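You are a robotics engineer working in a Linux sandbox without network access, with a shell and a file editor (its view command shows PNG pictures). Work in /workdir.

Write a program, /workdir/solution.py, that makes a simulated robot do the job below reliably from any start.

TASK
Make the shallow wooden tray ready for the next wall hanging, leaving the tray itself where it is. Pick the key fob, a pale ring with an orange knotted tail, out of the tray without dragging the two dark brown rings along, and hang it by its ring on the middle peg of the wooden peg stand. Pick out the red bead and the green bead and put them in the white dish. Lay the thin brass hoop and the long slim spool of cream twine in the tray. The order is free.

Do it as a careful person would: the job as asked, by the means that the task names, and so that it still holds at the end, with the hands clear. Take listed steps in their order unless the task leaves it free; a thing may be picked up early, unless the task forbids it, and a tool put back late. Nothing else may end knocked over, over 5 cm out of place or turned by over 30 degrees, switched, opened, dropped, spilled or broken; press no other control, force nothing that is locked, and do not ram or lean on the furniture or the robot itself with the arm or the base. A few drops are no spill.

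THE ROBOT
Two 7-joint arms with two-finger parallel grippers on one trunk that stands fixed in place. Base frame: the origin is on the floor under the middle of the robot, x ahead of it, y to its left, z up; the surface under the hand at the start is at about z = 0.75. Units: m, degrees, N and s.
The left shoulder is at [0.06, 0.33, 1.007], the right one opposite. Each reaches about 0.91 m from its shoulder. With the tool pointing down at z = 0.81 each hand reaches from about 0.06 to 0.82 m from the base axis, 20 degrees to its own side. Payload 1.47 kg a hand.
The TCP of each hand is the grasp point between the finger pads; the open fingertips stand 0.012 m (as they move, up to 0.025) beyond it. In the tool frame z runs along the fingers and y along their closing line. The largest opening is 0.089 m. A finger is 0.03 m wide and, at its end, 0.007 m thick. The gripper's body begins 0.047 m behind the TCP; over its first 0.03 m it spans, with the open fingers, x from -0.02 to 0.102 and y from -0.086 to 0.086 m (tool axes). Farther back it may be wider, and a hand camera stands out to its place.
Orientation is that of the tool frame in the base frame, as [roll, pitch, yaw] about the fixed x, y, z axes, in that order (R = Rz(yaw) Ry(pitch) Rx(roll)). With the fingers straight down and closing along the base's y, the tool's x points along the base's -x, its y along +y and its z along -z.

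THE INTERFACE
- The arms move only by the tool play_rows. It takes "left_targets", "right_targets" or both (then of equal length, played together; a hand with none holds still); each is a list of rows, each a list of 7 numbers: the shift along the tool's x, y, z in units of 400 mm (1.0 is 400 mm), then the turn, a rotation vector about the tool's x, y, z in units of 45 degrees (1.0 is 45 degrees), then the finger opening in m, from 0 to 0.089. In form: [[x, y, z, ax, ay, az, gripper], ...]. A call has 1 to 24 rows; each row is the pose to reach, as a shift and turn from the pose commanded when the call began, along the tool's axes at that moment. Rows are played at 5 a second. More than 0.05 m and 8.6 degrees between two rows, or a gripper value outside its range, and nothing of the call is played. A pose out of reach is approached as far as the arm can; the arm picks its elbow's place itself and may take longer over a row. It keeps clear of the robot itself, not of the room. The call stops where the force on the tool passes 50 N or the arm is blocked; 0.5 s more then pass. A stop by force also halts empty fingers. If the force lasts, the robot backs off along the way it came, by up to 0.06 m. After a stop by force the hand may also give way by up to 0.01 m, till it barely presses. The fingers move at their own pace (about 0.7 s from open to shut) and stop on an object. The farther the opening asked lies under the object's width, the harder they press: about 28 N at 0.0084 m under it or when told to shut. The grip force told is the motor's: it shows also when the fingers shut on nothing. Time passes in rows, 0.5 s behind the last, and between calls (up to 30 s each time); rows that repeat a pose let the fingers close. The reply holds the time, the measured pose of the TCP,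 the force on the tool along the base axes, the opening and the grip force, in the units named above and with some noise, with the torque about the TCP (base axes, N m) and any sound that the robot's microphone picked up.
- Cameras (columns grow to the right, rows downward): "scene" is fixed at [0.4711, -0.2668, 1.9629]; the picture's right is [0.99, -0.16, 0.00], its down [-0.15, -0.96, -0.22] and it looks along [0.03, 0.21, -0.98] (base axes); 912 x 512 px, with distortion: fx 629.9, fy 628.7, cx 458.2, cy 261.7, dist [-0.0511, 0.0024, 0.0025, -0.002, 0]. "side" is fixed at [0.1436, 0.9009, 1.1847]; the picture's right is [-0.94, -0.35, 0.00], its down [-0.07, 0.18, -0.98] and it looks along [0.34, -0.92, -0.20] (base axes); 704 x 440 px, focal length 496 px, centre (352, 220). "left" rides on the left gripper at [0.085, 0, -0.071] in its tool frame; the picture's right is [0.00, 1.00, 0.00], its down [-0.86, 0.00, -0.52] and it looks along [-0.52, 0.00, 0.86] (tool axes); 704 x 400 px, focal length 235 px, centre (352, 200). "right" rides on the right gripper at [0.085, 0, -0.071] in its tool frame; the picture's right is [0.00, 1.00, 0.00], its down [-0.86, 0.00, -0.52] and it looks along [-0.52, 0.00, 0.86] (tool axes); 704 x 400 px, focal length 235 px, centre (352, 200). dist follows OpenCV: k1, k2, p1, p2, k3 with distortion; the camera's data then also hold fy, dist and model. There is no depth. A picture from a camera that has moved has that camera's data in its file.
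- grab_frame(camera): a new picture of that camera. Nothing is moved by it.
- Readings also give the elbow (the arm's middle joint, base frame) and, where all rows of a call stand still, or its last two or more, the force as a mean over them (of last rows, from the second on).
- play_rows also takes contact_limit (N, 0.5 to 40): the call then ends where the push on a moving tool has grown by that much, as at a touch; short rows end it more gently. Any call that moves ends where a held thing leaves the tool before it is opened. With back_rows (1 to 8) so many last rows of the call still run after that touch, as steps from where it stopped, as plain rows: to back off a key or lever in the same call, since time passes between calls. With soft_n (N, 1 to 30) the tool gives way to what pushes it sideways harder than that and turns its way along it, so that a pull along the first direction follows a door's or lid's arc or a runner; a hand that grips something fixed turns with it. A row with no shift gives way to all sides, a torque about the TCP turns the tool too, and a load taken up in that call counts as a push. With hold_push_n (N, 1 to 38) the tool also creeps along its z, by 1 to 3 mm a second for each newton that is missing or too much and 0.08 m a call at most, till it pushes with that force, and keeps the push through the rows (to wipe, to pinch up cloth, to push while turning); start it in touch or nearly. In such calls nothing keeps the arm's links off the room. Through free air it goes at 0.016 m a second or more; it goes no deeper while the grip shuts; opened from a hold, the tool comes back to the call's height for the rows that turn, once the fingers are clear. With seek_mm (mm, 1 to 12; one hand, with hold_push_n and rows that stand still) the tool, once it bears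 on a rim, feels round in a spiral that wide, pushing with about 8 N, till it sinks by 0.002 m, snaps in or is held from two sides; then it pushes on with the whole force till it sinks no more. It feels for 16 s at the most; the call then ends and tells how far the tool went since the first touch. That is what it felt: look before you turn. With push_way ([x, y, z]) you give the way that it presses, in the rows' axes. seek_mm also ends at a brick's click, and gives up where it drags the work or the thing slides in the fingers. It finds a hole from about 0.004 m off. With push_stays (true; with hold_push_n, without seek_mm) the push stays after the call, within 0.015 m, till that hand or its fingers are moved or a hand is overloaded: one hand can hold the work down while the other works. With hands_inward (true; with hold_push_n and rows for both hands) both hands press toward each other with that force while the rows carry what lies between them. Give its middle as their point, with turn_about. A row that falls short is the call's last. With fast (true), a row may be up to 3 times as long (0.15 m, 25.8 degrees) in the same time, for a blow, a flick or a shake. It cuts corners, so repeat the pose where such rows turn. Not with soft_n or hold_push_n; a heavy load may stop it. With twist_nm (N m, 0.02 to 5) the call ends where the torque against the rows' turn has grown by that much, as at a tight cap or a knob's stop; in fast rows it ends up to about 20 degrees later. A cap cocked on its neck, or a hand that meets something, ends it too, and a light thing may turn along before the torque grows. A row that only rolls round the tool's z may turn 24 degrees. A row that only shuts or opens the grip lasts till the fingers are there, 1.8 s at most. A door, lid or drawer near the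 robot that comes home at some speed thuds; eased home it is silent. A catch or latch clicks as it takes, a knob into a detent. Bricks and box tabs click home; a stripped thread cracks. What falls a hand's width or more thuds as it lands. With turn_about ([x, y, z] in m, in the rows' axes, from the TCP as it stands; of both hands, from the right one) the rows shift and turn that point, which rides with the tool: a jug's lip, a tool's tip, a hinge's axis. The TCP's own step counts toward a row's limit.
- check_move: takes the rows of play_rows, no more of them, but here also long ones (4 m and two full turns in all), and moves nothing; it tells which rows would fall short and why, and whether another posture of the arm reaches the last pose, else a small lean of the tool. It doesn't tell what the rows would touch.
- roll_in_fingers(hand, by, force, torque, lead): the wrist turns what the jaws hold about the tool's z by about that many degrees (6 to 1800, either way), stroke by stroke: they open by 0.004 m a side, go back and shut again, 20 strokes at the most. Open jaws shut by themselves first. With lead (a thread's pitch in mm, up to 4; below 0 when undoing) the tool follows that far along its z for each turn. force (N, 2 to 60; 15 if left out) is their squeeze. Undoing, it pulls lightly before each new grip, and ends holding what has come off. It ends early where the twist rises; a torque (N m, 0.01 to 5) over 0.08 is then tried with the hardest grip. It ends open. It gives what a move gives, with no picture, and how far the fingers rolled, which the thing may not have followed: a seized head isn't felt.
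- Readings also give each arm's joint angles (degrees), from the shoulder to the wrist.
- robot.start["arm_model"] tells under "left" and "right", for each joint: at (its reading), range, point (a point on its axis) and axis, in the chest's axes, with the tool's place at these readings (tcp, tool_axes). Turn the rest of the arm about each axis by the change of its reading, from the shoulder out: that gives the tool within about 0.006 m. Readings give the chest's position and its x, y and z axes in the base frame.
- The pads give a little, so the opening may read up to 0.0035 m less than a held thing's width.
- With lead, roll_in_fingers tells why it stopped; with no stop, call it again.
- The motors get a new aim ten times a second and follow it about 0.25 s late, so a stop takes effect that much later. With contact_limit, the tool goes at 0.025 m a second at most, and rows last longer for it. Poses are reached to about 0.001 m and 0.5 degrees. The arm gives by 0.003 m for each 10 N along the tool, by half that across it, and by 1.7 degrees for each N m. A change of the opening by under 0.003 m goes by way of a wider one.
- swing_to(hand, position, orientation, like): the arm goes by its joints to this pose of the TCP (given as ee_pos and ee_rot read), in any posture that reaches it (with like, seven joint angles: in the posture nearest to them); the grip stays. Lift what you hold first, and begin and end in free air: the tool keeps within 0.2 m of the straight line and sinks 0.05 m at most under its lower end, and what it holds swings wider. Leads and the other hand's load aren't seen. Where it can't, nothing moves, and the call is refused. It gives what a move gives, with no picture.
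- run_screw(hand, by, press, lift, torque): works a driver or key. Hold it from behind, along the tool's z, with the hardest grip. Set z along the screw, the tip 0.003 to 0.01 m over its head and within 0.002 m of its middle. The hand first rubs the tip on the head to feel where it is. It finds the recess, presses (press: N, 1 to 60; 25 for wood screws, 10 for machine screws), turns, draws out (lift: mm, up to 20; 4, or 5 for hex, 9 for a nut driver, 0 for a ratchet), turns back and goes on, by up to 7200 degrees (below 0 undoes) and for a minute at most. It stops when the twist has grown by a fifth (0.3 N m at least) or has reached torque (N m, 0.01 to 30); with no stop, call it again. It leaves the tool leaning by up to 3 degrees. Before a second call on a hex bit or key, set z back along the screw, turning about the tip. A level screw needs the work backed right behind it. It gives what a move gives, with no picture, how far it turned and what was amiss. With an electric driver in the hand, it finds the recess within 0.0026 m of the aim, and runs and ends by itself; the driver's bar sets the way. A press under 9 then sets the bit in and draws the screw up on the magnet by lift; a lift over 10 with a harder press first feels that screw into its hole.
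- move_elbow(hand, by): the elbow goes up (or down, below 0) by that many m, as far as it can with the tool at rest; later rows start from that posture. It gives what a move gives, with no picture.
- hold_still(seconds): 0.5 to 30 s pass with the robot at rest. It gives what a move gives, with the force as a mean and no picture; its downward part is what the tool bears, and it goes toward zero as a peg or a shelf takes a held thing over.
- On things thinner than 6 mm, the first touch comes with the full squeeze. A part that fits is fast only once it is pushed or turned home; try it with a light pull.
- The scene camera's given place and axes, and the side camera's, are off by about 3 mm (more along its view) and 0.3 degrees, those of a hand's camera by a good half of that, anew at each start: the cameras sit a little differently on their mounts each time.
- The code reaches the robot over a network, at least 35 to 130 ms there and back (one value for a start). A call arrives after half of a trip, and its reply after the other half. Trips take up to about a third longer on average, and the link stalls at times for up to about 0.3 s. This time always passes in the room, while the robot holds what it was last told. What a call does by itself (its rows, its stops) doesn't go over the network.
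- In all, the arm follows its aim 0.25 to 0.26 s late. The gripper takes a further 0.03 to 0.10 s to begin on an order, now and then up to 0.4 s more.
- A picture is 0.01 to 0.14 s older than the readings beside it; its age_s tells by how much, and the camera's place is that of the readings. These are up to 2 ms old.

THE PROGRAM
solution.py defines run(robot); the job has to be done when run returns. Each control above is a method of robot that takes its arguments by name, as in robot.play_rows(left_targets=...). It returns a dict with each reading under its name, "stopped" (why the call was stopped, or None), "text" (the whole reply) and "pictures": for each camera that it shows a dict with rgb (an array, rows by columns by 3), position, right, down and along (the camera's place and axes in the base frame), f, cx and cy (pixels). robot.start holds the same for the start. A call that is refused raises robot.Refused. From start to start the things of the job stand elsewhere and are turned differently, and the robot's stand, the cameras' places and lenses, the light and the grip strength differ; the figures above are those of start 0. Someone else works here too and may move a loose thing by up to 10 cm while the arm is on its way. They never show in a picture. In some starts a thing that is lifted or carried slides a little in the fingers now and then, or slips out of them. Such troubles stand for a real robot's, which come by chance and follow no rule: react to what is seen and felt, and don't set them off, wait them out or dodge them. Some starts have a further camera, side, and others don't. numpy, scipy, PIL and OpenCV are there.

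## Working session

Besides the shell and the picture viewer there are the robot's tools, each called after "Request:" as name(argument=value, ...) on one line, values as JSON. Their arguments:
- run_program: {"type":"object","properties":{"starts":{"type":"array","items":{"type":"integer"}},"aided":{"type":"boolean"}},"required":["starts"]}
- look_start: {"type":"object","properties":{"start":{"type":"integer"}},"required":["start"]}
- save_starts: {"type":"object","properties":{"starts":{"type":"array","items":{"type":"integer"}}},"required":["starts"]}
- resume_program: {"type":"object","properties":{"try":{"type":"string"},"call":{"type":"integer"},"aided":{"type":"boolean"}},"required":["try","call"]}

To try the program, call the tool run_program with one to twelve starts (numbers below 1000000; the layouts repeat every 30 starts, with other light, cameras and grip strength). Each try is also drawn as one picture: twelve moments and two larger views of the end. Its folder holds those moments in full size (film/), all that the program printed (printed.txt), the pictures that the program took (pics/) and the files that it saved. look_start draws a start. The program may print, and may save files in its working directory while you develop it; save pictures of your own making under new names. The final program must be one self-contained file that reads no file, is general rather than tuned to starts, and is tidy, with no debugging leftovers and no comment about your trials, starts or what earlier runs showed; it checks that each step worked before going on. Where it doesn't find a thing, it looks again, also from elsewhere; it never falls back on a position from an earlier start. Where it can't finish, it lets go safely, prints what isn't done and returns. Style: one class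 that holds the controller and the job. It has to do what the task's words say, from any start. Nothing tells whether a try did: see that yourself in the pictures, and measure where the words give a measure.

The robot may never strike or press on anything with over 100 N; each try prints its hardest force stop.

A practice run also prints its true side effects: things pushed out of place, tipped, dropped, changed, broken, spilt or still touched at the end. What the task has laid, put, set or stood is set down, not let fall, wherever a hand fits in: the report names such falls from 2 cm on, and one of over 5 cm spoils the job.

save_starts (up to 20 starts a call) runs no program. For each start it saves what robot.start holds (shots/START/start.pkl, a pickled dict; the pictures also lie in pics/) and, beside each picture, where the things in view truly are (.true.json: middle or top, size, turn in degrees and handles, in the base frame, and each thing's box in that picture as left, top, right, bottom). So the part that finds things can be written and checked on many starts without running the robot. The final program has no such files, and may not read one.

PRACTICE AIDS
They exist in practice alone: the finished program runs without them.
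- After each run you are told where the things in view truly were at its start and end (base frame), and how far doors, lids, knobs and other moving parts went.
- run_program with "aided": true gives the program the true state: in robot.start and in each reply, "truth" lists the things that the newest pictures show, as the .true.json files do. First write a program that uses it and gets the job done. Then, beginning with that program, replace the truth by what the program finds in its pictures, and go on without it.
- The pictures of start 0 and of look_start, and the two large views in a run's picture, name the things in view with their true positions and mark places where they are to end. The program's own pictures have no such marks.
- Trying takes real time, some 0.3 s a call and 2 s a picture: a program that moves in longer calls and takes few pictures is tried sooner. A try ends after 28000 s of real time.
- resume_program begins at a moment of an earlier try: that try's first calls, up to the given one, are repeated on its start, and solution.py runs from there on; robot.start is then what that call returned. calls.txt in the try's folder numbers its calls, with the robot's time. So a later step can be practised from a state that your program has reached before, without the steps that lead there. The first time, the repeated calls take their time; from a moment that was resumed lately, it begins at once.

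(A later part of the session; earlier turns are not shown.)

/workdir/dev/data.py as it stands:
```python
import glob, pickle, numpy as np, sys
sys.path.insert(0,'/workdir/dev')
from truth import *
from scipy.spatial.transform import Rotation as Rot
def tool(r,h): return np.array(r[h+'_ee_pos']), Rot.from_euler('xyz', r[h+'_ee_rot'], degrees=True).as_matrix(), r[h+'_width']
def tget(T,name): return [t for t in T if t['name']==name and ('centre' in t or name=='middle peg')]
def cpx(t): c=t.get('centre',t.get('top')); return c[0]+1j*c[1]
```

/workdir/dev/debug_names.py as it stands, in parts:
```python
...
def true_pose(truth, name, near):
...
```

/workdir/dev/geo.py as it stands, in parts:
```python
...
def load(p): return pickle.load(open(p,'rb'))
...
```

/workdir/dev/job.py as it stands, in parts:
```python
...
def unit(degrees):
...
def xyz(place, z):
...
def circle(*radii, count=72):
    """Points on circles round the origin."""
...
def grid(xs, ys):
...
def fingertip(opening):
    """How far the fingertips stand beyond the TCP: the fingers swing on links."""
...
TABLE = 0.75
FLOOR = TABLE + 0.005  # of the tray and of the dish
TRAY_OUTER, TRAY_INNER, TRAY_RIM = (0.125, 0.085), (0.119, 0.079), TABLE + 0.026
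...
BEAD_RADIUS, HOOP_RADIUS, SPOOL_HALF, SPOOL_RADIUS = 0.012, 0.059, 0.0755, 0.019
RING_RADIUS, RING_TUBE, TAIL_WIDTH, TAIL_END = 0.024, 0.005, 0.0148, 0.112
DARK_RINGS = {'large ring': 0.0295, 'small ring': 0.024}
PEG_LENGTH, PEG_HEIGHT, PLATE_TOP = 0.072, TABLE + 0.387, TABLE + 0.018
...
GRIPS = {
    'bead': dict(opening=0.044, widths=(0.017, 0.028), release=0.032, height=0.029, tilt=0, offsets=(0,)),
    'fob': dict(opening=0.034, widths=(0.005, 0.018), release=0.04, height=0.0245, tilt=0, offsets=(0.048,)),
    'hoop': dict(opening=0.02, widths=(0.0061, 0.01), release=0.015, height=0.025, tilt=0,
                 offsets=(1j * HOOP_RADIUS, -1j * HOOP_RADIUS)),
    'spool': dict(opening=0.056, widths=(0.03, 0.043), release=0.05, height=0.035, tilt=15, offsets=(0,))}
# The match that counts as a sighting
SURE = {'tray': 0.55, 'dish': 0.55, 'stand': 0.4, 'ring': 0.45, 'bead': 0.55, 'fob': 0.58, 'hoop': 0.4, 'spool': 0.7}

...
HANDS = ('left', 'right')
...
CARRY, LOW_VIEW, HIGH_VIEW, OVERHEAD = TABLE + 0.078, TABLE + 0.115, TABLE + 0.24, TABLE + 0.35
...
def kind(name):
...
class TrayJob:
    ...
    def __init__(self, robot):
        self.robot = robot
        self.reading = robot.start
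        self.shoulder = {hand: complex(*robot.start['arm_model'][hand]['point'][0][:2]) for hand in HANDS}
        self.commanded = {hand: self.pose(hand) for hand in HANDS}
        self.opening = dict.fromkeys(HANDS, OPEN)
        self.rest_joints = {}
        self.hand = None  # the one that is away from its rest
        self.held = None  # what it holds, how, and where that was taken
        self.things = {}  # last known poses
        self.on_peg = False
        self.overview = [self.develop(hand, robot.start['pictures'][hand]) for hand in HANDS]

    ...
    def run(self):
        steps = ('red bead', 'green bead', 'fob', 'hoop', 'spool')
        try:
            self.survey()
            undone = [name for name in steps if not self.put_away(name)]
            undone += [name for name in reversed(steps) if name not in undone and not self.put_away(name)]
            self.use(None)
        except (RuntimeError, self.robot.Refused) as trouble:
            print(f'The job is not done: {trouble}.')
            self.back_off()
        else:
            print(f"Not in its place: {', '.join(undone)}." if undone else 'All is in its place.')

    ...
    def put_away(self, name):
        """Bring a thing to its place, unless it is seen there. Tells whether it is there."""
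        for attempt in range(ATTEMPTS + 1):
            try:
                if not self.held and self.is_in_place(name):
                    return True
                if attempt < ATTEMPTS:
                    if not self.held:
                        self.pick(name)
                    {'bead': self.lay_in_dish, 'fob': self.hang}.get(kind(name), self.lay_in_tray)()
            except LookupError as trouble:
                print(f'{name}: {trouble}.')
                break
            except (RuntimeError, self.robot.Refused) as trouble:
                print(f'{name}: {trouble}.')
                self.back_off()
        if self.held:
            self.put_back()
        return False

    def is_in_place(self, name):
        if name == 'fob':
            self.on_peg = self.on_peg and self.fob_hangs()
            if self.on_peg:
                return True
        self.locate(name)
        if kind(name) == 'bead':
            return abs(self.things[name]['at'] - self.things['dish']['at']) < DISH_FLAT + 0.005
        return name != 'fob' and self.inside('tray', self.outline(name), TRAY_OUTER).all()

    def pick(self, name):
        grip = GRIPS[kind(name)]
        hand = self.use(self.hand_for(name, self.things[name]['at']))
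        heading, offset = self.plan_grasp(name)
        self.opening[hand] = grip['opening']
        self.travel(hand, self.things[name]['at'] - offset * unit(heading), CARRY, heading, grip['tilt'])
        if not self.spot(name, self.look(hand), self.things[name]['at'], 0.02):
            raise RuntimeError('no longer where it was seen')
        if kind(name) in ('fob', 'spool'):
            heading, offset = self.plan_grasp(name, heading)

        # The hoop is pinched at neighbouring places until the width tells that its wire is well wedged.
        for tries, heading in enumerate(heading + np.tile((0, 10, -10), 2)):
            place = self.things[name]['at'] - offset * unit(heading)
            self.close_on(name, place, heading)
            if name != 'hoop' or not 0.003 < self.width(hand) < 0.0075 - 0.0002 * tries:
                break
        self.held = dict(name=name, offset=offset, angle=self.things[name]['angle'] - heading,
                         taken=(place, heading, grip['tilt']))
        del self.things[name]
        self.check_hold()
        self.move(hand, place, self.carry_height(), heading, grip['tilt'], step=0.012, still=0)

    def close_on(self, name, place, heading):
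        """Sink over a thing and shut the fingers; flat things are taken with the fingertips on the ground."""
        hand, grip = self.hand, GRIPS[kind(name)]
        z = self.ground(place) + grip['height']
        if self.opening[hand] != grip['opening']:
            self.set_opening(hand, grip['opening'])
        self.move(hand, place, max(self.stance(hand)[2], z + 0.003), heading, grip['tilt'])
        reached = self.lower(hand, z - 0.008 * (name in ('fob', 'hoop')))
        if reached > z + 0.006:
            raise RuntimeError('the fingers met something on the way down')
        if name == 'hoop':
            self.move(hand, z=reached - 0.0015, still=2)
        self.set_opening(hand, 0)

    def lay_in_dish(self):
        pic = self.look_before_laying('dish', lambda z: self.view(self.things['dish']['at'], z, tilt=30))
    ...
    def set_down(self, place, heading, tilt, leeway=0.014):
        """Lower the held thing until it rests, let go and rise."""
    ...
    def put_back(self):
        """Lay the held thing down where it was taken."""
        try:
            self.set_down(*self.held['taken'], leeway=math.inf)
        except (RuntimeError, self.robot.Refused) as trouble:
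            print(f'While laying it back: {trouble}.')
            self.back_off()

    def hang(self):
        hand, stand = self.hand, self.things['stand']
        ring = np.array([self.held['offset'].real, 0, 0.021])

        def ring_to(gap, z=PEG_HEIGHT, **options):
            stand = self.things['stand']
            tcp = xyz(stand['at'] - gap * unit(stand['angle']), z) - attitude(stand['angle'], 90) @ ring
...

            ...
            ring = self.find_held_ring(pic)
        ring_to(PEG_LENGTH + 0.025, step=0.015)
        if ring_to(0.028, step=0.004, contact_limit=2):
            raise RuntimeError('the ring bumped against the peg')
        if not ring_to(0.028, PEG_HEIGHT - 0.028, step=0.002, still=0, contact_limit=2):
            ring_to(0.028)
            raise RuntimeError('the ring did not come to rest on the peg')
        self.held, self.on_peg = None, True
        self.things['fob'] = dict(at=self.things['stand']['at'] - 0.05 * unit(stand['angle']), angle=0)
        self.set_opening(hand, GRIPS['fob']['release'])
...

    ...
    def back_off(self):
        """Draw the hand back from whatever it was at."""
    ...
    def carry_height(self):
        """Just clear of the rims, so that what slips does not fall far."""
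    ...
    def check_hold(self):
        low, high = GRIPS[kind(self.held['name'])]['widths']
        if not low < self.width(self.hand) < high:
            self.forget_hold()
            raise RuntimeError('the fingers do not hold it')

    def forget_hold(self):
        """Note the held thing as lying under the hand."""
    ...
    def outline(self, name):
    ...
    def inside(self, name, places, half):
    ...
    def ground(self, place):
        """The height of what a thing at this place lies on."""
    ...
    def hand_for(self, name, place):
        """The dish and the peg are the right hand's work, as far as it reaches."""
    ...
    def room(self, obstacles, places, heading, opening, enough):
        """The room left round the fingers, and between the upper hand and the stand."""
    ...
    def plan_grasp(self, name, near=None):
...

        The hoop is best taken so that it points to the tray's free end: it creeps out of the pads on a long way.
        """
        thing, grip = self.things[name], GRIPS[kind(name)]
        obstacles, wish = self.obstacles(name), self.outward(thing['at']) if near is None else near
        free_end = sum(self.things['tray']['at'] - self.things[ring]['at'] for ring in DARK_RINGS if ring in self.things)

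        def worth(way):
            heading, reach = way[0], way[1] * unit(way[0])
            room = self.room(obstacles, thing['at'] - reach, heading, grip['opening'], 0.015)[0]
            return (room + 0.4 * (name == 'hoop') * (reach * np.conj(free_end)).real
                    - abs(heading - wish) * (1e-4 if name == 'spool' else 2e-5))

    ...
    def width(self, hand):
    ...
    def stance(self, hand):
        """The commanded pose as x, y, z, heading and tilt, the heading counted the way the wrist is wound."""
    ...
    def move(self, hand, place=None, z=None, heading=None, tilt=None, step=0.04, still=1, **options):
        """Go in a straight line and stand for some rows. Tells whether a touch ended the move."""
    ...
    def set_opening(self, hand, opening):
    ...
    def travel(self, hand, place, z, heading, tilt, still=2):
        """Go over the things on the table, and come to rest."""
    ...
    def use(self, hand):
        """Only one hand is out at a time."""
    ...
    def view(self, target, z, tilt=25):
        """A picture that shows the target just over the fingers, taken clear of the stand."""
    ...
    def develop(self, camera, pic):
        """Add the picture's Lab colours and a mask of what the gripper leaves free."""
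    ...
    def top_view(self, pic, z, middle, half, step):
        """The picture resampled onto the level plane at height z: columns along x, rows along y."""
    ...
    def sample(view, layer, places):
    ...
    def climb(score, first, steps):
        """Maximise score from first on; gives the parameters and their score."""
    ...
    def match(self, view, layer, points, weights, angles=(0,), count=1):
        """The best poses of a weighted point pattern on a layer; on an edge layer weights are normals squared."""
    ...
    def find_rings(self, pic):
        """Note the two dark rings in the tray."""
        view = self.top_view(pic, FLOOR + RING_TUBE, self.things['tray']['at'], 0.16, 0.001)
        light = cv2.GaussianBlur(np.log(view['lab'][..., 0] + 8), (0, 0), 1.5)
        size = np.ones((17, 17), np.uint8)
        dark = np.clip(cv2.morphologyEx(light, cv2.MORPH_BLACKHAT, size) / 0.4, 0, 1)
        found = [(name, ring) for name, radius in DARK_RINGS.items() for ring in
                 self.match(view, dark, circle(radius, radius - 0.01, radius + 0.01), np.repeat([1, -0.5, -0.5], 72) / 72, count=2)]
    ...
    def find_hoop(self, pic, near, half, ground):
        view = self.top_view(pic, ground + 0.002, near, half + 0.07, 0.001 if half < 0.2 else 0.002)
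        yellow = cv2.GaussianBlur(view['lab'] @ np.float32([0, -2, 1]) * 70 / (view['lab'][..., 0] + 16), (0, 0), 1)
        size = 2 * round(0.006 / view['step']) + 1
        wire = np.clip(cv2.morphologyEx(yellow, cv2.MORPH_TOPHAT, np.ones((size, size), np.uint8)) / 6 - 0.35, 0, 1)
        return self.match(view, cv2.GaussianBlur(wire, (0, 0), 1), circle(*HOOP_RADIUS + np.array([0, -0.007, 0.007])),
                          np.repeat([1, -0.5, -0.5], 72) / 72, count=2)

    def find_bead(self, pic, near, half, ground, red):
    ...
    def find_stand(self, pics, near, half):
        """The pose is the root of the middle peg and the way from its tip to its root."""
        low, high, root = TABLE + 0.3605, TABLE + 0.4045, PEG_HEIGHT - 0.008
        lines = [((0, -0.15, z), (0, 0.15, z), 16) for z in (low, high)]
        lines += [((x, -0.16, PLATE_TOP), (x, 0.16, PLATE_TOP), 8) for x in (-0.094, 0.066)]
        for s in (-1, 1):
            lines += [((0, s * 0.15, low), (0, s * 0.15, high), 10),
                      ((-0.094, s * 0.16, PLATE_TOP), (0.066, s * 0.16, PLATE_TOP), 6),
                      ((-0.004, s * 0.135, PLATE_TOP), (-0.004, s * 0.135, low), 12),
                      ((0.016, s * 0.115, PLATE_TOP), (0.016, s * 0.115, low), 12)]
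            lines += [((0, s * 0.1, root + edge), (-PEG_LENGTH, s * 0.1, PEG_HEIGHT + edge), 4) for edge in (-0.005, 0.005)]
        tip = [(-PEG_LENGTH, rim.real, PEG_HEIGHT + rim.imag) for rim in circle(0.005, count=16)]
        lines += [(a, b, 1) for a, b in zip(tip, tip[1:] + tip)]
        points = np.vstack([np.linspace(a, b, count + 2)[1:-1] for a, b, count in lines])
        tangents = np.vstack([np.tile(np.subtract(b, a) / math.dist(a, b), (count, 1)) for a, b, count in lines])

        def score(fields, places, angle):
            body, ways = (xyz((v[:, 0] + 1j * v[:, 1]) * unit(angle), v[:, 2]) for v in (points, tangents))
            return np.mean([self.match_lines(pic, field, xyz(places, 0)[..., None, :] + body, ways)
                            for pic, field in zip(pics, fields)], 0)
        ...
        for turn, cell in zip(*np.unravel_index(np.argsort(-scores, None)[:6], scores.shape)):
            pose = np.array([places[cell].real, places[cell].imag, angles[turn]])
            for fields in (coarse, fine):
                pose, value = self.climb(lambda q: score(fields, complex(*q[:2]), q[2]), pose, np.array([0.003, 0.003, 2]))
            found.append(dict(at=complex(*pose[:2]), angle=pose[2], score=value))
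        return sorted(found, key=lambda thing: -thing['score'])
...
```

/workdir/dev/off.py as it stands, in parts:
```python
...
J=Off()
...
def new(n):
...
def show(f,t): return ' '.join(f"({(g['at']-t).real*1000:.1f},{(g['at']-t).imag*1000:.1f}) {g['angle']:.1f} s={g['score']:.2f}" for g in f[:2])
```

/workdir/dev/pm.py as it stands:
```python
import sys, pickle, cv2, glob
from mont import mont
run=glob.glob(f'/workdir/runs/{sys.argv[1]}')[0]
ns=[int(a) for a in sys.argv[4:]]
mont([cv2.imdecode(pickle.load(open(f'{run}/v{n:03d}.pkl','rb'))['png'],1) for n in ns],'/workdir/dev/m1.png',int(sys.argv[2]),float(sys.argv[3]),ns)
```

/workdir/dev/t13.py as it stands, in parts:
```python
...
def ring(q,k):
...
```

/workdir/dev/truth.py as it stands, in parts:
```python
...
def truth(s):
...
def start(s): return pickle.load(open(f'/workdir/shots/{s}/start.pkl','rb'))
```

```bash
cd /workdir/dev; cat > scan.py <<'E'
import pickle,glob,math,sys,json
for run in sorted(glob.glob(f'../runs/{sys.argv[1]}')):
    seen={}; st=run.split('start')[1]
    for f in sorted(glob.glob(run+'/v*.pkl')):
        d=pickle.load(open(f,'rb'))
        for t in d['truth'] or []:
            if 'centre' not in t or t['name'] in ('working cord',): continue
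            if d['held'] and d['held']['name'].split()[-1] in t['name']: continue
            L=seen.setdefault(t['name'],[])
            if all(math.dist(t['centre'],p)>0.008 for p,_ in L): L.append((t['centre'],d['n']))
    print(run[8:])
    for k,L in seen.items():
        if k=='wooden bead': print('   beads',[(p[:2],n) for p,n in L])
        elif len(L)>(2 if k in('brass hoop','twine spool','knotted key fob') else 1): print('  ',k,L)
E
python3 scan.py '01[89]*' | cut -c1-330
```

```text
018_start4
   beads [([0.28, 0.08], 1), ([0.28, 0.145], 1), ([0.472, -0.018], 1), ([0.51, -0.03], 1), ([0.534, -0.062], 1), ([0.51, 0.01], 1), ([0.486, -0.063], 6), ([0.545, -0.022], 10)]
   plaited cord [([0.695, 0.352, 0.769], 20), ([0.376, 0.116, 0.794], 23), ([0.366, 0.113, 0.82], 24), ([0.374, 0.115, 0.775], 25)]
018_start5
   beads [([0.363, -0.047], 1), ([0.362, -0.112], 1), ([0.522, -0.067], 1), ([0.56, -0.08], 1), ([0.584, -0.112], 1), ([0.56, -0.04], 1), ([0.54, -0.109], 6), ([0.593, -0.063], 10)]
   plaited cord [([0.745, 0.302, 0.769], 22), ([0.347, -0.053, 0.797], 25), ([0.351, -0.054, 0.777], 26)]
018_start6
   beads [([0.428, -0.006], 1), ([0.442, -0.069], 1), ([0.572, -0.117], 1), ([0.61, -0.13], 1), ([0.61, -0.09], 1), ([0.634, -0.162], 1), ([0.594, -0.151], 6), ([0.647, -0.118], 10)]
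   plaited cord [([0.795, 0.252, 0.769], 20), ([0.417, -0.02, 0.796], 23), ([0.415, -0.018, 0.778], 24)]
018_start7
   beads [([0.368, 0.014], 1), ([0.378, 0.078], 1), ([0.572, -0.118], 1), ([0.61, -0.13], 1), ([0.61, -0.09], 1), ([0.634, -0.162], 1), ([0.592, -0.155], 6), ([0.645, -0.122], 10)]
   brass hoop [([0.407, -0.394, 0.752], 1), ([0.401, -0.406, 0.752], 24), ([0.4, -0.415, 0.752], 30)]
   plaited cord [([0.795, 0.252, 0.769], 33), ([0.452, 0.029, 0.799], 36), ([0.447, 0.027, 0.778], 37)]
019_start10
   beads [([0.368, 0.105], 1), ([0.375, 0.17], 1), ([0.572, -0.018], 1), ([0.61, -0.03], 1), ([0.634, -0.062], 1), ([0.61, 0.01], 1), ([0.588, -0.061], 6), ([0.647, -0.019], 10)]
   plaited cord [([0.795, 0.352, 0.769], 19), ([0.475, 0.069, 0.793], 22), ([0.474, 0.068, 0.776], 23)]
019_start11
   beads [([0.33, -0.02], 1), ([0.33, 0.045], 1), ([0.522, -0.117], 1), ([0.56, -0.13], 1), ([0.584, -0.162], 1), ([0.56, -0.09], 1), ([0.597, -0.121], 6), ([0.543, -0.155], 10)]
   hanger cord [([0.741, 0.336, 0.766], 20), ([0.8, 0.321, 0.764], 20)]
   plaited cord [([0.745, 0.252, 0.769], 20), ([0.451, -0.04, 0.795], 23), ([0.441, -0.04, 0.776], 24)]
019_start12
   beads [([0.308, 0.052], 1), ([0.304, -0.013], 1), ([0.472, -0.068], 1), ([0.51, -0.08], 1), ([0.534, -0.112], 1), ([0.51, -0.04], 1), ([0.543, -0.07], 6), ([0.494, -0.114], 10)]
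   brass hoop [([0.405, -0.384, 0.752], 1), ([0.23, 0.062, 0.77], 32), ([0.264, 0.015, 0.765], 38)]
   twine spool [([0.664, 0.27, 0.77], 1), ([0.653, 0.257, 0.772], 44), ([0.281, 0.109, 0.785], 48)]
   plaited cord [([0.695, 0.302, 0.769], 39), ([0.323, 0.102, 0.796], 42), ([0.334, 0.09, 0.817], 43), ([0.678, 0.239, 0.767], 44), ([0.306, 0.091, 0.796], 46), ([0.295, 0.085, 0.822], 47), ([0.322, 0.092, 0.78], 48)]
   tassel [([0.707, 0.323, 0.764], 40), ([0.69, 0.325, 0.764], 44)]
019_start7
   beads [([0.368, 0.014], 1), ([0.378, 0.078], 1), ([0.572, -0.118], 1), ([0.61, -0.13], 1), ([0.61, -0.09], 1), ([0.634, -0.162], 1), ([0.593, -0.156], 6), ([0.645, -0.118], 10)]
   plaited cord [([0.795, 0.252, 0.769], 20), ([0.467, -0.023, 0.792], 23), ([0.471, -0.02, 0.776], 24)]
019_start8
   beads [([0.33, 0.03], 1), ([0.33, 0.095], 1), ([0.522, -0.068], 1), ([0.56, -0.08], 1), ([0.584, -0.112], 1), ([0.56, -0.04], 1), ([0.538, -0.107], 6), ([0.594, -0.068], 10)]
   plaited cord [([0.745, 0.302, 0.769], 22), ([0.436, 0.01, 0.793], 25), ([0.436, 0.011, 0.776], 26)]
019_start9
   beads [([0.371, 0.02], 1), ([0.369, 0.085], 1), ([0.572, -0.118], 1), ([0.61, -0.13], 1), ([0.61, -0.09], 1), ([0.634, -0.162], 1), ([0.592, -0.155], 6), ([0.643, -0.116], 10)]
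   plaited cord [([0.795, 0.252, 0.769], 20), ([0.473, 0.049, 0.793], 23), ([0.462, 0.045, 0.818], 24), ([0.472, 0.045, 0.776], 25)]
```

```bash
cd /workdir/dev; python3 - <<'E'
import pickle
for n in (22,26):
    d=pickle.load(open(f'../runs/019_start8/v{n:03d}.pkl','rb'))
    for t in d['truth']:
        if any(k in t['name'] for k in ('cord','spool','tassel','macr')): print(n,t)
E
python3 pm.py 019_start8 2 1.0 22 23 24 26
```

```text
22 {'name': 'twine spool', 'centre': [0.714, 0.27, 0.77], 'size': [0.038, 0.038, 0.151], 'yaw': -124.0, 'tilt': 90, 'foot_top_z': [0.751, 0.79]}
22 {'name': 'plaited cord', 'centre': [0.745, 0.302, 0.769], 'corners': [[0.669, 0.337, 0.774], [0.677, 0.238, 0.758], [0.84, 0.326, 0.754], [0.835, 0.368, 0.769]], 'top_z': 0.792}
22 {'name': 'hanger cord', 'centre': [0.741, 0.385, 0.766], 'corners': [[0.708, 0.394, 0.77], [0.765, 0.34, 0.764], [0.765, 0.34, 0.764], [0.722, 0.411, 0.765]], 'top_z': 0.771}
22 {'name': 'tassel', 'centre': [0.757, 0.323, 0.765], 'size': [0.032, 0.027, 0.009], 'yaw': 90.0, 'tilt': 0, 'foot_top_z': [0.76, 0.769]}
26 {'name': 'twine spool', 'centre': [0.392, -0.004, 0.781], 'size': [0.038, 0.038, 0.151], 'yaw': 176.0, 'tilt': 95, 'foot_top_z': [0.751, 0.811]}
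26 {'name': 'plaited cord', 'centre': [0.436, 0.011, 0.776], 'corners': [[0.352, 0.023, 0.778], [0.378, -0.066, 0.792], [0.546, -0.009, 0.754], [0.532, 0.037, 0.76]], 'top_z': 0.805}
```

View /workdir/dev/m1.png

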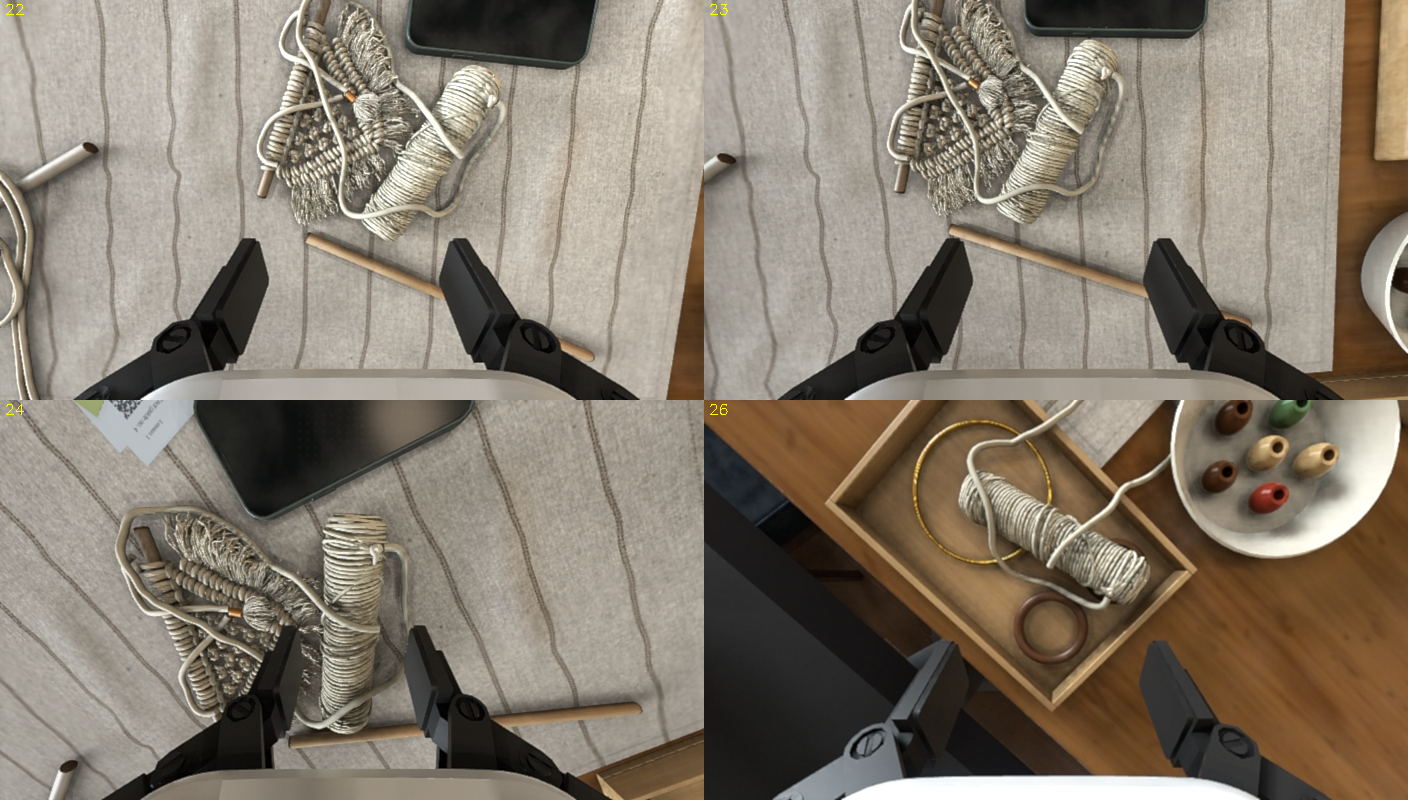

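```bash
cd /workdir/dev; cp job.py job_v3.py; python3 - <<'E'
s=open('job.py').read()
def rep(a,b,n=1):
    global s
    assert s.count(a)==n,(s.count(a),a)
    s=s.replace(a,b)

rep("height=0.029, tilt=0, offsets=(0,)),","height=0.029, tilt=0,\n                 offsets=(0, 0.007, -0.007)),")
rep("'ring': 0.45,","'ring': 0.6,")
rep("""        self.things = {}  # last known poses
""","""        self.things = {}  # last known poses
        self.fallen = None  # what has slipped out of the fingers and not been taken up again
""")
rep("""        except (RuntimeError, self.robot.Refused) as trouble:
            print(f'The job is not done: {trouble}.')
""","""        except (LookupError, RuntimeError, self.robot.Refused) as trouble:
            print(f'The job is not done: {trouble}.')
""")
rep("""        if self.held:
            self.put_back()
        return False
""","""        self.put_back()
        if self.held:
            raise RuntimeError(f'the {name} cannot be laid down')
        return False
""")
rep("""        return name != 'fob' and self.inside('tray', self.outline(name), TRAY_OUTER).all()
""","""        return name not in ('fob', self.fallen) and self.inside('tray', self.outline(name), TRAY_OUTER).all()
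""")
rep("""        grip = GRIPS[kind(name)]
        hand = self.use(self.hand_for(name, self.things[name]['at']))
""","""        grip, self.fallen = GRIPS[kind(name)], None
        hand = self.use(self.hand_for(name, self.things[name]['at']))
""")
rep("""        if reached > z + 0.006:
            raise RuntimeError('the fingers met something on the way down')
        if name == 'hoop':
""","""        if reached > z + 0.006:
            rims = np.r_[self.outline('tray'), self.outline('dish')]
            if name not in ('fob', 'spool') or self.room(rims, place, heading, grip['opening'], 0.006)[0] >= 0.006:
                raise RuntimeError('the fingers met something on the way down')
            self.move(hand, z=reached + 0.002 + fingertip(grip['widths'][0]) - fingertip(grip['opening']))
        elif name == 'hoop':
""")
rep('''        """Sink over a thing and shut the fingers; flat things are taken with the fingertips on the ground."""
''','''        """Sink over a thing and shut the fingers.

        Flat things are taken with the fingertips on the ground, and what lies across a rim just above that.
        """
''')
rep('''        """Lay the held thing down where it was taken."""
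        try:
            self.set_down(*self.held['taken'], leeway=math.inf)
        except (RuntimeError, self.robot.Refused) as trouble:
            print(f'While laying it back: {trouble}.')
            self.back_off()
''','''        """Lay the held thing, if any, down where it was taken."""
        for _ in range(3):
            try:
                if self.held:
                    self.set_down(*self.held['taken'], leeway=math.inf)
            except (RuntimeError, self.robot.Refused) as trouble:
                print(f'While laying it back: {trouble}.')
                self.back_off()
''')
rep("""        ring_to(PEG_LENGTH + 0.025, step=0.015)
        if ring_to(0.028, step=0.004, contact_limit=2):
            raise RuntimeError('the ring bumped against the peg')
""","""        self.on_peg = True
        for aside in (0, 0.004, -0.008):
            ring[1] += aside
            ring_to(PEG_LENGTH + 0.025, step=0.015)
            if not ring_to(0.028, step=0.004, contact_limit=2):
                break
        else:
            raise RuntimeError('the ring bumped against the peg')
""")
rep("""        self.held, self.on_peg = None, True
""","""        self.held = None
""")
rep("""        self.on_peg = False
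""","""        self.on_peg = False  # the fob, as far as is known
""")
rep("""        if not low < self.width(self.hand) < high:
            self.forget_hold()
""","""        if not low < self.width(self.hand) < high:
            if self.stance(self.hand)[2] > self.carry_height() - 0.01:
                self.fallen = self.held['name']
            self.forget_hold()
""")
rep('''        The hoop is best taken so that it points to the tray's free end: it creeps out of the pads on a long way.
''','''        The hoop is best taken so that it points to the tray's free end: it creeps out of the pads on a long way.
        If it leans on something, it is taken at its foot.
''')
rep("""        free_end = sum(self.things['tray']['at'] - self.things[ring]['at'] for ring in DARK_RINGS if ring in self.things)
""","""        free_end = sum(self.things['tray']['at'] - self.things[ring]['at'] for ring in DARK_RINGS if ring in self.things)
        pointing = 0.4 * free_end + 0.1 * thing.get('lean', 0) * unit(thing['angle']) if name == 'hoop' else 0
""")
rep("""            return (room + 0.4 * (name == 'hoop') * (reach * np.conj(free_end)).real
""","""            return (room + (reach * np.conj(pointing)).real - 0.3 * abs(reach)
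""")
# rings
rep("""        view = self.top_view(pic, FLOOR + RING_TUBE, self.things['tray']['at'], 0.16, 0.001)
        light = cv2.GaussianBlur(np.log(view['lab'][..., 0] + 8), (0, 0), 1.5)
        size = np.ones((17, 17), np.uint8)
        dark = np.clip(cv2.morphologyEx(light, cv2.MORPH_BLACKHAT, size) / 0.4, 0, 1)
""","""        view = self.top_view(pic, FLOOR + 0.009, self.things['tray']['at'], 0.16, 0.001)
        redness = cv2.GaussianBlur(self.redness(view['lab']), (0, 0), 1.5)
        dark = np.clip(cv2.morphologyEx(redness, cv2.MORPH_TOPHAT, np.ones((17, 17), np.uint8)) / 6 - 0.15, 0, 1)
""")
# hoop
rep("""        view = self.top_view(pic, ground + 0.002, near, half + 0.07, 0.001 if half < 0.2 else 0.002)
""","""        view = self.top_view(pic, ground + 0.002, near, half + 0.11, 0.001 if half < 0.2 else 0.002)
""")
rep("""        return self.match(view, cv2.GaussianBlur(wire, (0, 0), 1), circle(*HOOP_RADIUS + np.array([0, -0.007, 0.007])),
                          np.repeat([1, -0.5, -0.5], 72) / 72, count=2)
""","""        wire = cv2.GaussianBlur(wire, (0, 0), 1) * view['seen']
        points, weights = circle(*HOOP_RADIUS + np.array([0, -0.007, 0.007])), np.repeat([1, -0.5, -0.5], 72) / 72
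        found = self.match(view, wire, points, weights, count=2)
        if half > 0.2 or found[0]['score'] > 0.8:
            return found

        def image(points, at, angle, lean, foot):
            \"\"\"Where the view shows a hoop that leans from its foot upward the way of angle.\"\"\"
            camera, rising = complex(*pic['position'][:2]), (points.real + HOOP_RADIUS) * unit(lean)
            places = at + (rising.real - HOOP_RADIUS + 1j * points.imag) * unit(angle)
            return camera + (places - camera) * (pic['position'][2] - ground) / (pic['position'][2] - foot - rising.imag)

        def score(layer, pose):
            at, angle = complex(*pose[:2]), pose[2]
            places = image(points, at, angle, np.clip(pose[3], 0, 35), self.ground(at - HOOP_RADIUS * unit(angle)))
            return self.sample(view, layer, places) @ weights / max(self.sample(view, view['seen'], places).mean(), 0.7)

        soft, line = cv2.GaussianBlur(wire, (0, 0), 2), np.arange(-half, half + 1e-6, 0.004)
        middles, guesses = near + grid(line, line), []
        for angle in range(0, 360, 30):
            for lean in (12, 19, 26):
                values = self.sample(view, soft, image(points[:72:2], middles[:, None], angle, lean, ground)).mean(1)
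                guesses.append((values.max(), middles[values.argmax()].real, middles[values.argmax()].imag, angle, lean))
        for _, *pose in sorted(guesses, reverse=True)[:6]:
            for layer in (soft, wire):
                pose, value = self.climb(lambda q: score(layer, q), np.array(pose), np.array([0.002, 0.002, 15, 3]))
            if value > found[0]['score'] + 0.1 * ('lean' not in found[0]):
                found.insert(0, dict(at=complex(*pose[:2]), angle=pose[2], lean=np.clip(pose[3], 0, 35), score=value))
        return found
""")
# stand
rep("""        \"\"\"The pose is the root of the middle peg and the way from its tip to its root.\"\"\"
        low, high, root = TABLE + 0.3605, TABLE + 0.4045, PEG_HEIGHT - 0.008
""","""        \"\"\"The pose is the root of the middle peg and the way from its tip to its root.

        The height is left free in the fit, to take up the error of the camera's mount.
        \"\"\"
        low, high, root = TABLE + 0.36, TABLE + 0.404, PEG_HEIGHT - 0.008
""")
rep("((0.016, s * 0.115, PLATE_TOP), (0.016, s * 0.115, low), 12)]","((0.019, s * 0.115, PLATE_TOP), (0.019, s * 0.115, low), 12)]")
rep("""        tip = [(-PEG_LENGTH, rim.real, PEG_HEIGHT + rim.imag) for rim in circle(0.005, count=16)]
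        lines += [(a, b, 1) for a, b in zip(tip, tip[1:] + tip)]
""","""        for peg in (-0.1, 0, 0.1):
            tip = [(-PEG_LENGTH, peg + rim.real, PEG_HEIGHT + rim.imag) for rim in circle(0.005, count=12)]
            lines += [(a, b, 1) for a, b in zip(tip, tip[1:] + tip)]
""")
rep("""        def score(fields, places, angle):
""","""        def score(fields, places, angle, rise=0):
""")
rep("xyz(places, 0)[..., None, :] + body, ways)","xyz(places, rise)[..., None, :] + body, ways)")
rep("""            pose = np.array([places[cell].real, places[cell].imag, angles[turn]])
            for fields in (coarse, fine):
                pose, value = self.climb(lambda q: score(fields, complex(*q[:2]), q[2]), pose, np.array([0.003, 0.003, 2]))
""","""            pose = np.array([places[cell].real, places[cell].imag, angles[turn], 0])
            for fields in (coarse, fine):
                pose, value = self.climb(lambda q: score(fields, complex(*q[:2]), q[2], np.clip(q[3], -0.005, 0.005)),
                                         pose, np.array([0.003, 0.003, 2, 0.002]))
""")
open('job.py','w').write(s)
E
cat > t27.py <<'E'
from off import *
from debug_names import true_pose
for s in range(0,40):
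    st=start(s); T=truth(s); pics=[]
    for h in HANDS:
        J._tool=tool(st,h); J.held=None; pics.append(J.develop(h,st['pictures'][h]))
    at=cpx(tget(T,'middle peg')[0])+0.039
    print(s,show(J.find_stand(pics,0.7+0j,0.36)[:1],at),end=' | ')
print()
import glob
T=[];E=[]
for run in sorted(glob.glob('../runs/01[89]_*')):
    F=pickle.load(open(run+'/finds.pkl','rb'))
    for n in sorted({n for n,name,near,half,g in F if name=='tray' and isinstance(n,int)}):
        pic=new(f'{run}/v{n:03d}.pkl')
        if 'tray' not in J.things: continue
        for k in DARK_RINGS: J.things.pop(k,None)
        J.find_rings(pic)
        for k in DARK_RINGS:
            t=true_pose(pic['truth'],k,0.4)
            if k in J.things and t:
                e=(J.things[k]['at']-t[0])*1000; E.append(e); T.append(J.things[k]['evidence'])
                if abs(e)>8: print(run,n,k,np.round(e,1),T[-1])
print(len(T),np.percentile(T,[5,25,50]),np.mean(E),np.percentile(np.abs(E),[50,95,100]))
E
python3 t27.py
```

```text
Still running in the background as job /tmp/bash_jobs.1000/c10300f9bc95 (pid 4624).
```

```bash
cat /tmp/bash_jobs.1000/c10300f9bc95/stdout /tmp/bash_jobs.1000/c10300f9bc95/stderr
```

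```text
0 (-1.9,-1.9) 0.1 s=0.32 | 1 (1.6,1.7) -0.0 s=0.37 | 2 (0.8,-2.6) -1.0 s=0.33 | 3 (8.5,2.6) -0.3 s=0.29 | 4 (-0.4,-0.4) 0.2 s=0.42 | 5 (1.1,4.5) -1.6 s=0.31 | 6 (1.9,-3.6) -0.3 s=0.29 | 7 (3.1,-0.1) -0.8 s=0.29 | 8 (6.8,3.5) -0.6 s=0.35 | 9 (9.3,4.4) -1.8 s=0.27 | 10 (3.7,2.2) -0.9 s=0.30 | 11 (-1.5,2.5) -0.4 s=0.28 | 12 (-2.0,-1.4) -0.5 s=0.38 | 13 (1.6,0.4) -0.6 s=0.36 | 14 (4.0,-1.5) -1.0 s=0.27 | 15 (-1.4,1.6) -0.1 s=0.30 | 16 (-0.1,1.4) -0.6 s=0.37 | 17 (5.3,5.8) 0.5 s=0.32 | 18 (2.3,1.4) -0.4 s=0.37 | 19 (-0.4,0.7) -0.9 s=0.37 | 20 (1.4,1.3) -1.0 s=0.31 | 21 (0.4,-1.6) 0.3 s=0.30 | 22 (0.8,-1.1) -0.1 s=0.29 | 23 (-4.4,-3.2) 0.0 s=0.30 | 24 (7.4,1.3) -1.3 s=0.28 | 25 (4.1,3.7) -0.3 s=0.30 | 26 (-3.8,-0.7) -0.0 s=0.42 | 27 (-3.5,1.2) -0.7 s=0.35 | 28 (1.0,-0.0) -0.3 s=0.32 | 29 (2.9,1.2) -0.2 s=0.29 | 30 (-1.0,-2.3) 0.3 s=0.31 | 31 (-2.2,-0.6) -0.6 s=0.34 | 32 (3.7,-0.7) -2.3 s=0.31 | 33 (7.8,3.8) -0.8 s=0.31 | 34 (0.8,1.3) -0.3 s=0.39 | 35 (3.1,-1.0) -0.0 s=0.32 | 36 (10.3,2.0) -1.3 s=0.29 | 37 (2.1,3.6) -1.5 s=0.28 | 38 (-2.6,1.1) 0.3 s=0.31 | 39 (6.4,2.6) -2.6 s=0.27 | 
../runs/019_start12 31 small ring (9.8-1.8j) 0.7465882085029484
129 [0.6207935  0.85252457 0.99021298] (0.024977272140303056-0.8742542782058185j) [2.39104218 6.1911569  9.95265245]
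```

```bash
cd /workdir/dev; cat > t28.py <<'E'
from off import *
for s in (9,14,39,24,11):
    st=start(s); T=truth(s); pics=[]
    for h in HANDS:
        J._tool=tool(st,h); J.held=None; pics.append(J.develop(h,st['pictures'][h]))
    at=cpx(tget(T,'middle peg')[0])+0.039
    t0=time.process_time()
    print(s,[show(J.find_stand(pics,at+d,0.12)[:1],at) for d in (-0.17,0.17,0.17j,-0.17j,-0.2+0.2j,-0.2-0.2j)],time.process_time()-t0)
E
timeout 300 python3 t28.py
cat > inject.py <<'E'

# ---- development only: let things go at awkward places to try the recovery
import random
class Inject(Debug):
    plan = PLAN
    rng = random.Random(SEED)

    def drop(self, name):
        print(f'INJECT drop {name} at', np.round(self.stance(self.hand), 3))
        self.set_opening(self.hand, 0.05 if name != 'hoop' else 0.012)

    def check_hold(self):
        if self.opening[self.hand] > 0:
            self.opening[self.hand] = 0
            w = self.width
            self.width = lambda hand: 0.0
            try: super().check_hold()
            finally: del self.width
        super().check_hold()

    def pick(self, name):
        super().pick(name)
        if not self.plan.get(name): return
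        where = self.plan[name].pop(0)
        tray, dish, stand = (self.things[k] for k in ('tray', 'dish', 'stand'))
        heading, tilt = self.stance(self.hand)[3:]
        if where[0] == 'peg':
            self.travel(self.hand, stand['at'] - 0.26, CARRY, 0, 0)
            f = where[1]
            self.move(self.hand, stand['at'] - 0.26 + where[2], CARRY + f * (1.09 - CARRY), 0, 90 * f, step=0.025)
        else:
            at = self.things[where[0]]['at'] + where[1]
            heading += where[2] if len(where) > 2 else 0
            self.travel(self.hand, at - self.held['offset'] * unit(heading), self.carry_height(), heading, tilt)
        self.drop(name)


def run(robot):
    for f in glob.glob('v[0-9][0-9][0-9].pkl'): os.remove(f)
    Inject(robot).run()
E
cat > build_inject.sh <<'E'
#!/bin/sh
cd /workdir/dev && { cat job.py debug.py; echo "PLAN = $1"; echo "SEED = 0"; cat inject.py; } > ../solution.py; python3 -m py_compile ../solution.py && rm -rf ../__pycache__
E
chmod +x build_inject.sh
./build_inject.sh "{'hoop': [('tray', -0.11j), ('tray', -0.135j), ('tray', 0.05+0.03j), ('tray', 0.09-0.13j), ('dish', -0.09-0.03j)]}"
```

```text
9 ['(9.3,4.4) -1.9 s=0.27', '(8.8,4.3) -1.8 s=0.27', '(9.3,4.4) -1.8 s=0.27', '(-46.8,-239.4) -16.7 s=0.13', '(-206.9,77.2) -26.0 s=0.12', '(-189.8,-181.0) 29.1 s=0.13'] 20.452095031
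14 ['(4.0,-1.5) -1.0 s=0.27', '(4.0,-1.5) -1.0 s=0.27', '(-0.7,-2.0) -0.4 s=0.27', '(-59.0,-240.5) -20.8 s=0.12', '(-223.6,94.7) -32.8 s=0.15', '(-268.0,-83.8) 34.7 s=0.16'] 20.938425778
39 ['(6.4,2.7) -2.6 s=0.27', '(6.5,2.7) -2.6 s=0.27', '(6.4,2.6) -2.6 s=0.27', '(-40.7,-243.6) -19.8 s=0.14', '(-290.4,271.8) -4.8 s=0.14', '(-192.7,-156.2) 33.7 s=0.12'] 22.77561813199999
24 ['(7.4,1.2) -1.3 s=0.28', '(7.3,1.2) -1.3 s=0.28', '(7.3,1.3) -1.3 s=0.28', '(-64.2,-237.3) -21.8 s=0.12', '(-163.8,57.0) 18.6 s=0.14', '(-246.7,-202.3) 32.1 s=0.14'] 23.069512434000004
11 ['(-185.4,87.7) -1.3 s=0.16', '(-3.0,2.9) -0.4 s=0.28', '(-46.9,23.7) -8.8 s=0.13', '(-27.8,-248.2) -12.7 s=0.13', '(-185.5,87.5) -1.1 s=0.16', '(-78.2,-211.2) 1.0 s=0.13'] 21.262549852999996
```

Request:
run_program(starts=[12], aided=true)

```text
start 12: the program ran to its end; ended at 536 s after 276 calls; force stops 0; side effects: brass hoop was let fall 3 cm into its place; picture: runs/020_start12/film.png
truly, at the start (base frame, m): knotted key fob middle [0.232, 0.026, 0.761], turned -4.0 degrees; middle peg top [0.675, -0.18, 1.138], turned -90.0 degrees; wooden bead middle [0.308, 0.052, 0.767], turned -94.0 degrees; bead dish middle [0.51, -0.08, 0.767], turned 90.0 degrees; wooden bead middle [0.304, -0.013, 0.767], turned -94.0 degrees; brass hoop middle [0.405, -0.384, 0.752], turned -55.0 degrees; ring tray top [0.269, 0.064, 0.755], turned -94.0 degrees; twine spool middle [0.664, 0.27, 0.77], turned -124.0 degrees; ring tray middle [0.269, 0.064, 0.763], turned -94.0 degrees; small wooden ring middle [0.234, 0.146, 0.761], turned -94.0 degrees; large wooden ring middle [0.309, 0.137, 0.761], turned -94.0 degrees
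truly, at the end (base frame, m): knotted key fob middle [0.687, -0.183, 1.079], turned -91.0 degrees; middle peg top [0.675, -0.18, 1.138], turned -90.0 degrees; wooden bead middle [0.543, -0.07, 0.766], turned -66.0 degrees; bead dish middle [0.51, -0.08, 0.767], turned 90.0 degrees; wooden bead middle [0.489, -0.11, 0.766], turned -41.0 degrees; brass hoop middle [0.265, 0.019, 0.758], turned -53.0 degrees; ring tray top [0.27, 0.065, 0.755], turned -94.0 degrees; twine spool middle [0.251, 0.048, 0.778], turned -151.0 degrees; ring tray middle [0.27, 0.065, 0.763], turned -94.0 degrees; small wooden ring middle [0.226, 0.15, 0.761], turned -103.0 degrees; large wooden ring middle [0.314, 0.131, 0.761], turned -89.0 degrees; half-knotted macrame middle [0.382, 0.533, 0.762], turned 90.0 degrees; working cord middle [0.353, 0.388, 0.752]; working cord middle [0.362, 0.379, 0.752]; working cord middle [0.37, 0.371, 0.752]; working cord middle [0.386, 0.364, 0.752]
truly, parts that move: phone side button slides from 0 (shut) to 1 (open) mm: -0 at the start, -0 to -0 on the way, -0 at the end
 [0.219, -0.032, 0.865, 62.088, 24.9] e=[-0.9, -2.6, 0.4] w=0.0889 F=[0.0, 0.2, -0.2] j=[38, -33, 36, 170, 50, 18, -34]   
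   TRUTH pic 38 twine spool [0.258, 0.031, 0.814] -> [0.251, 0.048, 0.778] yaw -151.0 tilt 88
  pic 38 right
    find spool in 38 half 0.12: e=(-0.2,5.0) a=114/-151 s=0.82 0.6s
    find tray in 38 half 0.1: e=(1.5,4.1) a=86/-94 s=0.69 | e=(38.8,-43.2) a=172/-94 s=0.39 1.5s
    rings ['e=(-3.3,0.4) a=-0/-89 s=1.00', 'e=(1.3,-2.4) a=2/-103 s=0.91']
== spool
  t=510.2 r n=3 [0.214, -0.02, 0.864, 63.421, 25.05] e=[-1.9, -1.3, -1.3] w=0.0889 F=[0.0, -0.3, 0.4] j=[38, -30, 38, 169, 50, 16, -34]   
  pic 39 right
    find spool in 39 half 0.12: e=(0.6,5.4) a=113/-151 s=0.83 0.6s
    find tray in 39 half 0.1: e=(1.2,5.3) a=86/-94 s=0.65 | e=(37.9,-43.8) a=172/-94 s=0.36 1.7s
    rings ['e=(-3.3,0.4) a=-0/-89 s=1.00', 'e=(1.9,-1.4) a=-2/-103 s=0.70']
== hoop
  t=513.9 r n=3 [0.225, -0.047, 0.865, 59.678, 25.0] e=[-1.6, -0.1, -0.9] w=0.0889 F=[1.3, 0.4, -0.5] j=[38, -35, 35, 172, 50, 19, -34]   
  pic 40 right
    find hoop in 40 half 0.12: e=(1.0,3.9) a=-0/-53 s=0.76 | e=(97.1,-59.7) a=2/-53 s=0.14 1.5s
    find tray in 40 half 0.1: e=(1.4,4.3) a=86/-94 s=0.66 | e=(37.1,-46.5) a=172/-94 s=0.38 1.3s
    rings ['e=(-3.3,0.4) a=-0/-89 s=1.00', 'e=(1.9,-1.4) a=-2/-103 s=0.70']
== fob
  t=522.1 r n=14 [0.497, -0.177, 1.077, -0.331, 90.095] e=[3.2, 0.5, -0.5] w=0.0889 F=[0.5, 0.1, -1.1] j=[61, -34, -29, 159, -137, 58, 135]   
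  pic 41 right
    find stand in 41 half 0.12: e=(2.0,1.2) a=-1/0 s=0.61 | e=(1.7,1.0) a=-1/0 s=0.61 1.9s
    tail 1.00
== green bead
  t=527.9 swing [0.38, -0.44, 1.101, 0.1, 15.0] j=[-11, -39, -8, 133, -1, 72, -18] 
  t=530.9 r n=12 [0.421, -0.145, 0.863, 27.136, 25.05] e=[-0.3, -1.1, -3.2] w=0.0889 F=[0.6, -0.5, 0.2] j=[16, -13, 15, 161, 16, 7, -12]   
  pic 42 right
    find green bead in 42 half 0.12: e=(3.4,2.6) a=2/-41 s=0.90 | e=(-105.6,-45.9) a=0/90 s=0.00 0.1s
    find dish in 42 half 0.1: e=(1.8,0.5) a=-1/90 s=0.79 0.1s
== red bead
  t=532.5 r n=4 [0.475, -0.106, 0.865, 28.192, 24.95] e=[-0.5, 0.3, 1.0] w=0.0889 F=[0.4, 0.2, -1.1] j=[7, -2, 21, 148, 1, 8, 0]   
  pic 43 right
    find red bead in 43 half 0.12: e=(2.7,1.8) a=-0/-66 s=0.89 | e=(-64.3,1.8) a=0/90 s=0.00 0.1s
    find dish in 43 half 0.1: e=(3.3,1.5) a=-0/90 s=0.80 | e=(25.8,54.0) a=0/90 s=0.21 0.1s
  t=535.9 r n=13 [0.38, -0.439, 1.101, 0.037, 15.0] e=[-0.1, 1.1, 2.7] w=0.0889 F=[0.4, -0.8, -0.4] j=[-11, -39, -8, 133, 0, 72, -18]   
All is in its place.
```

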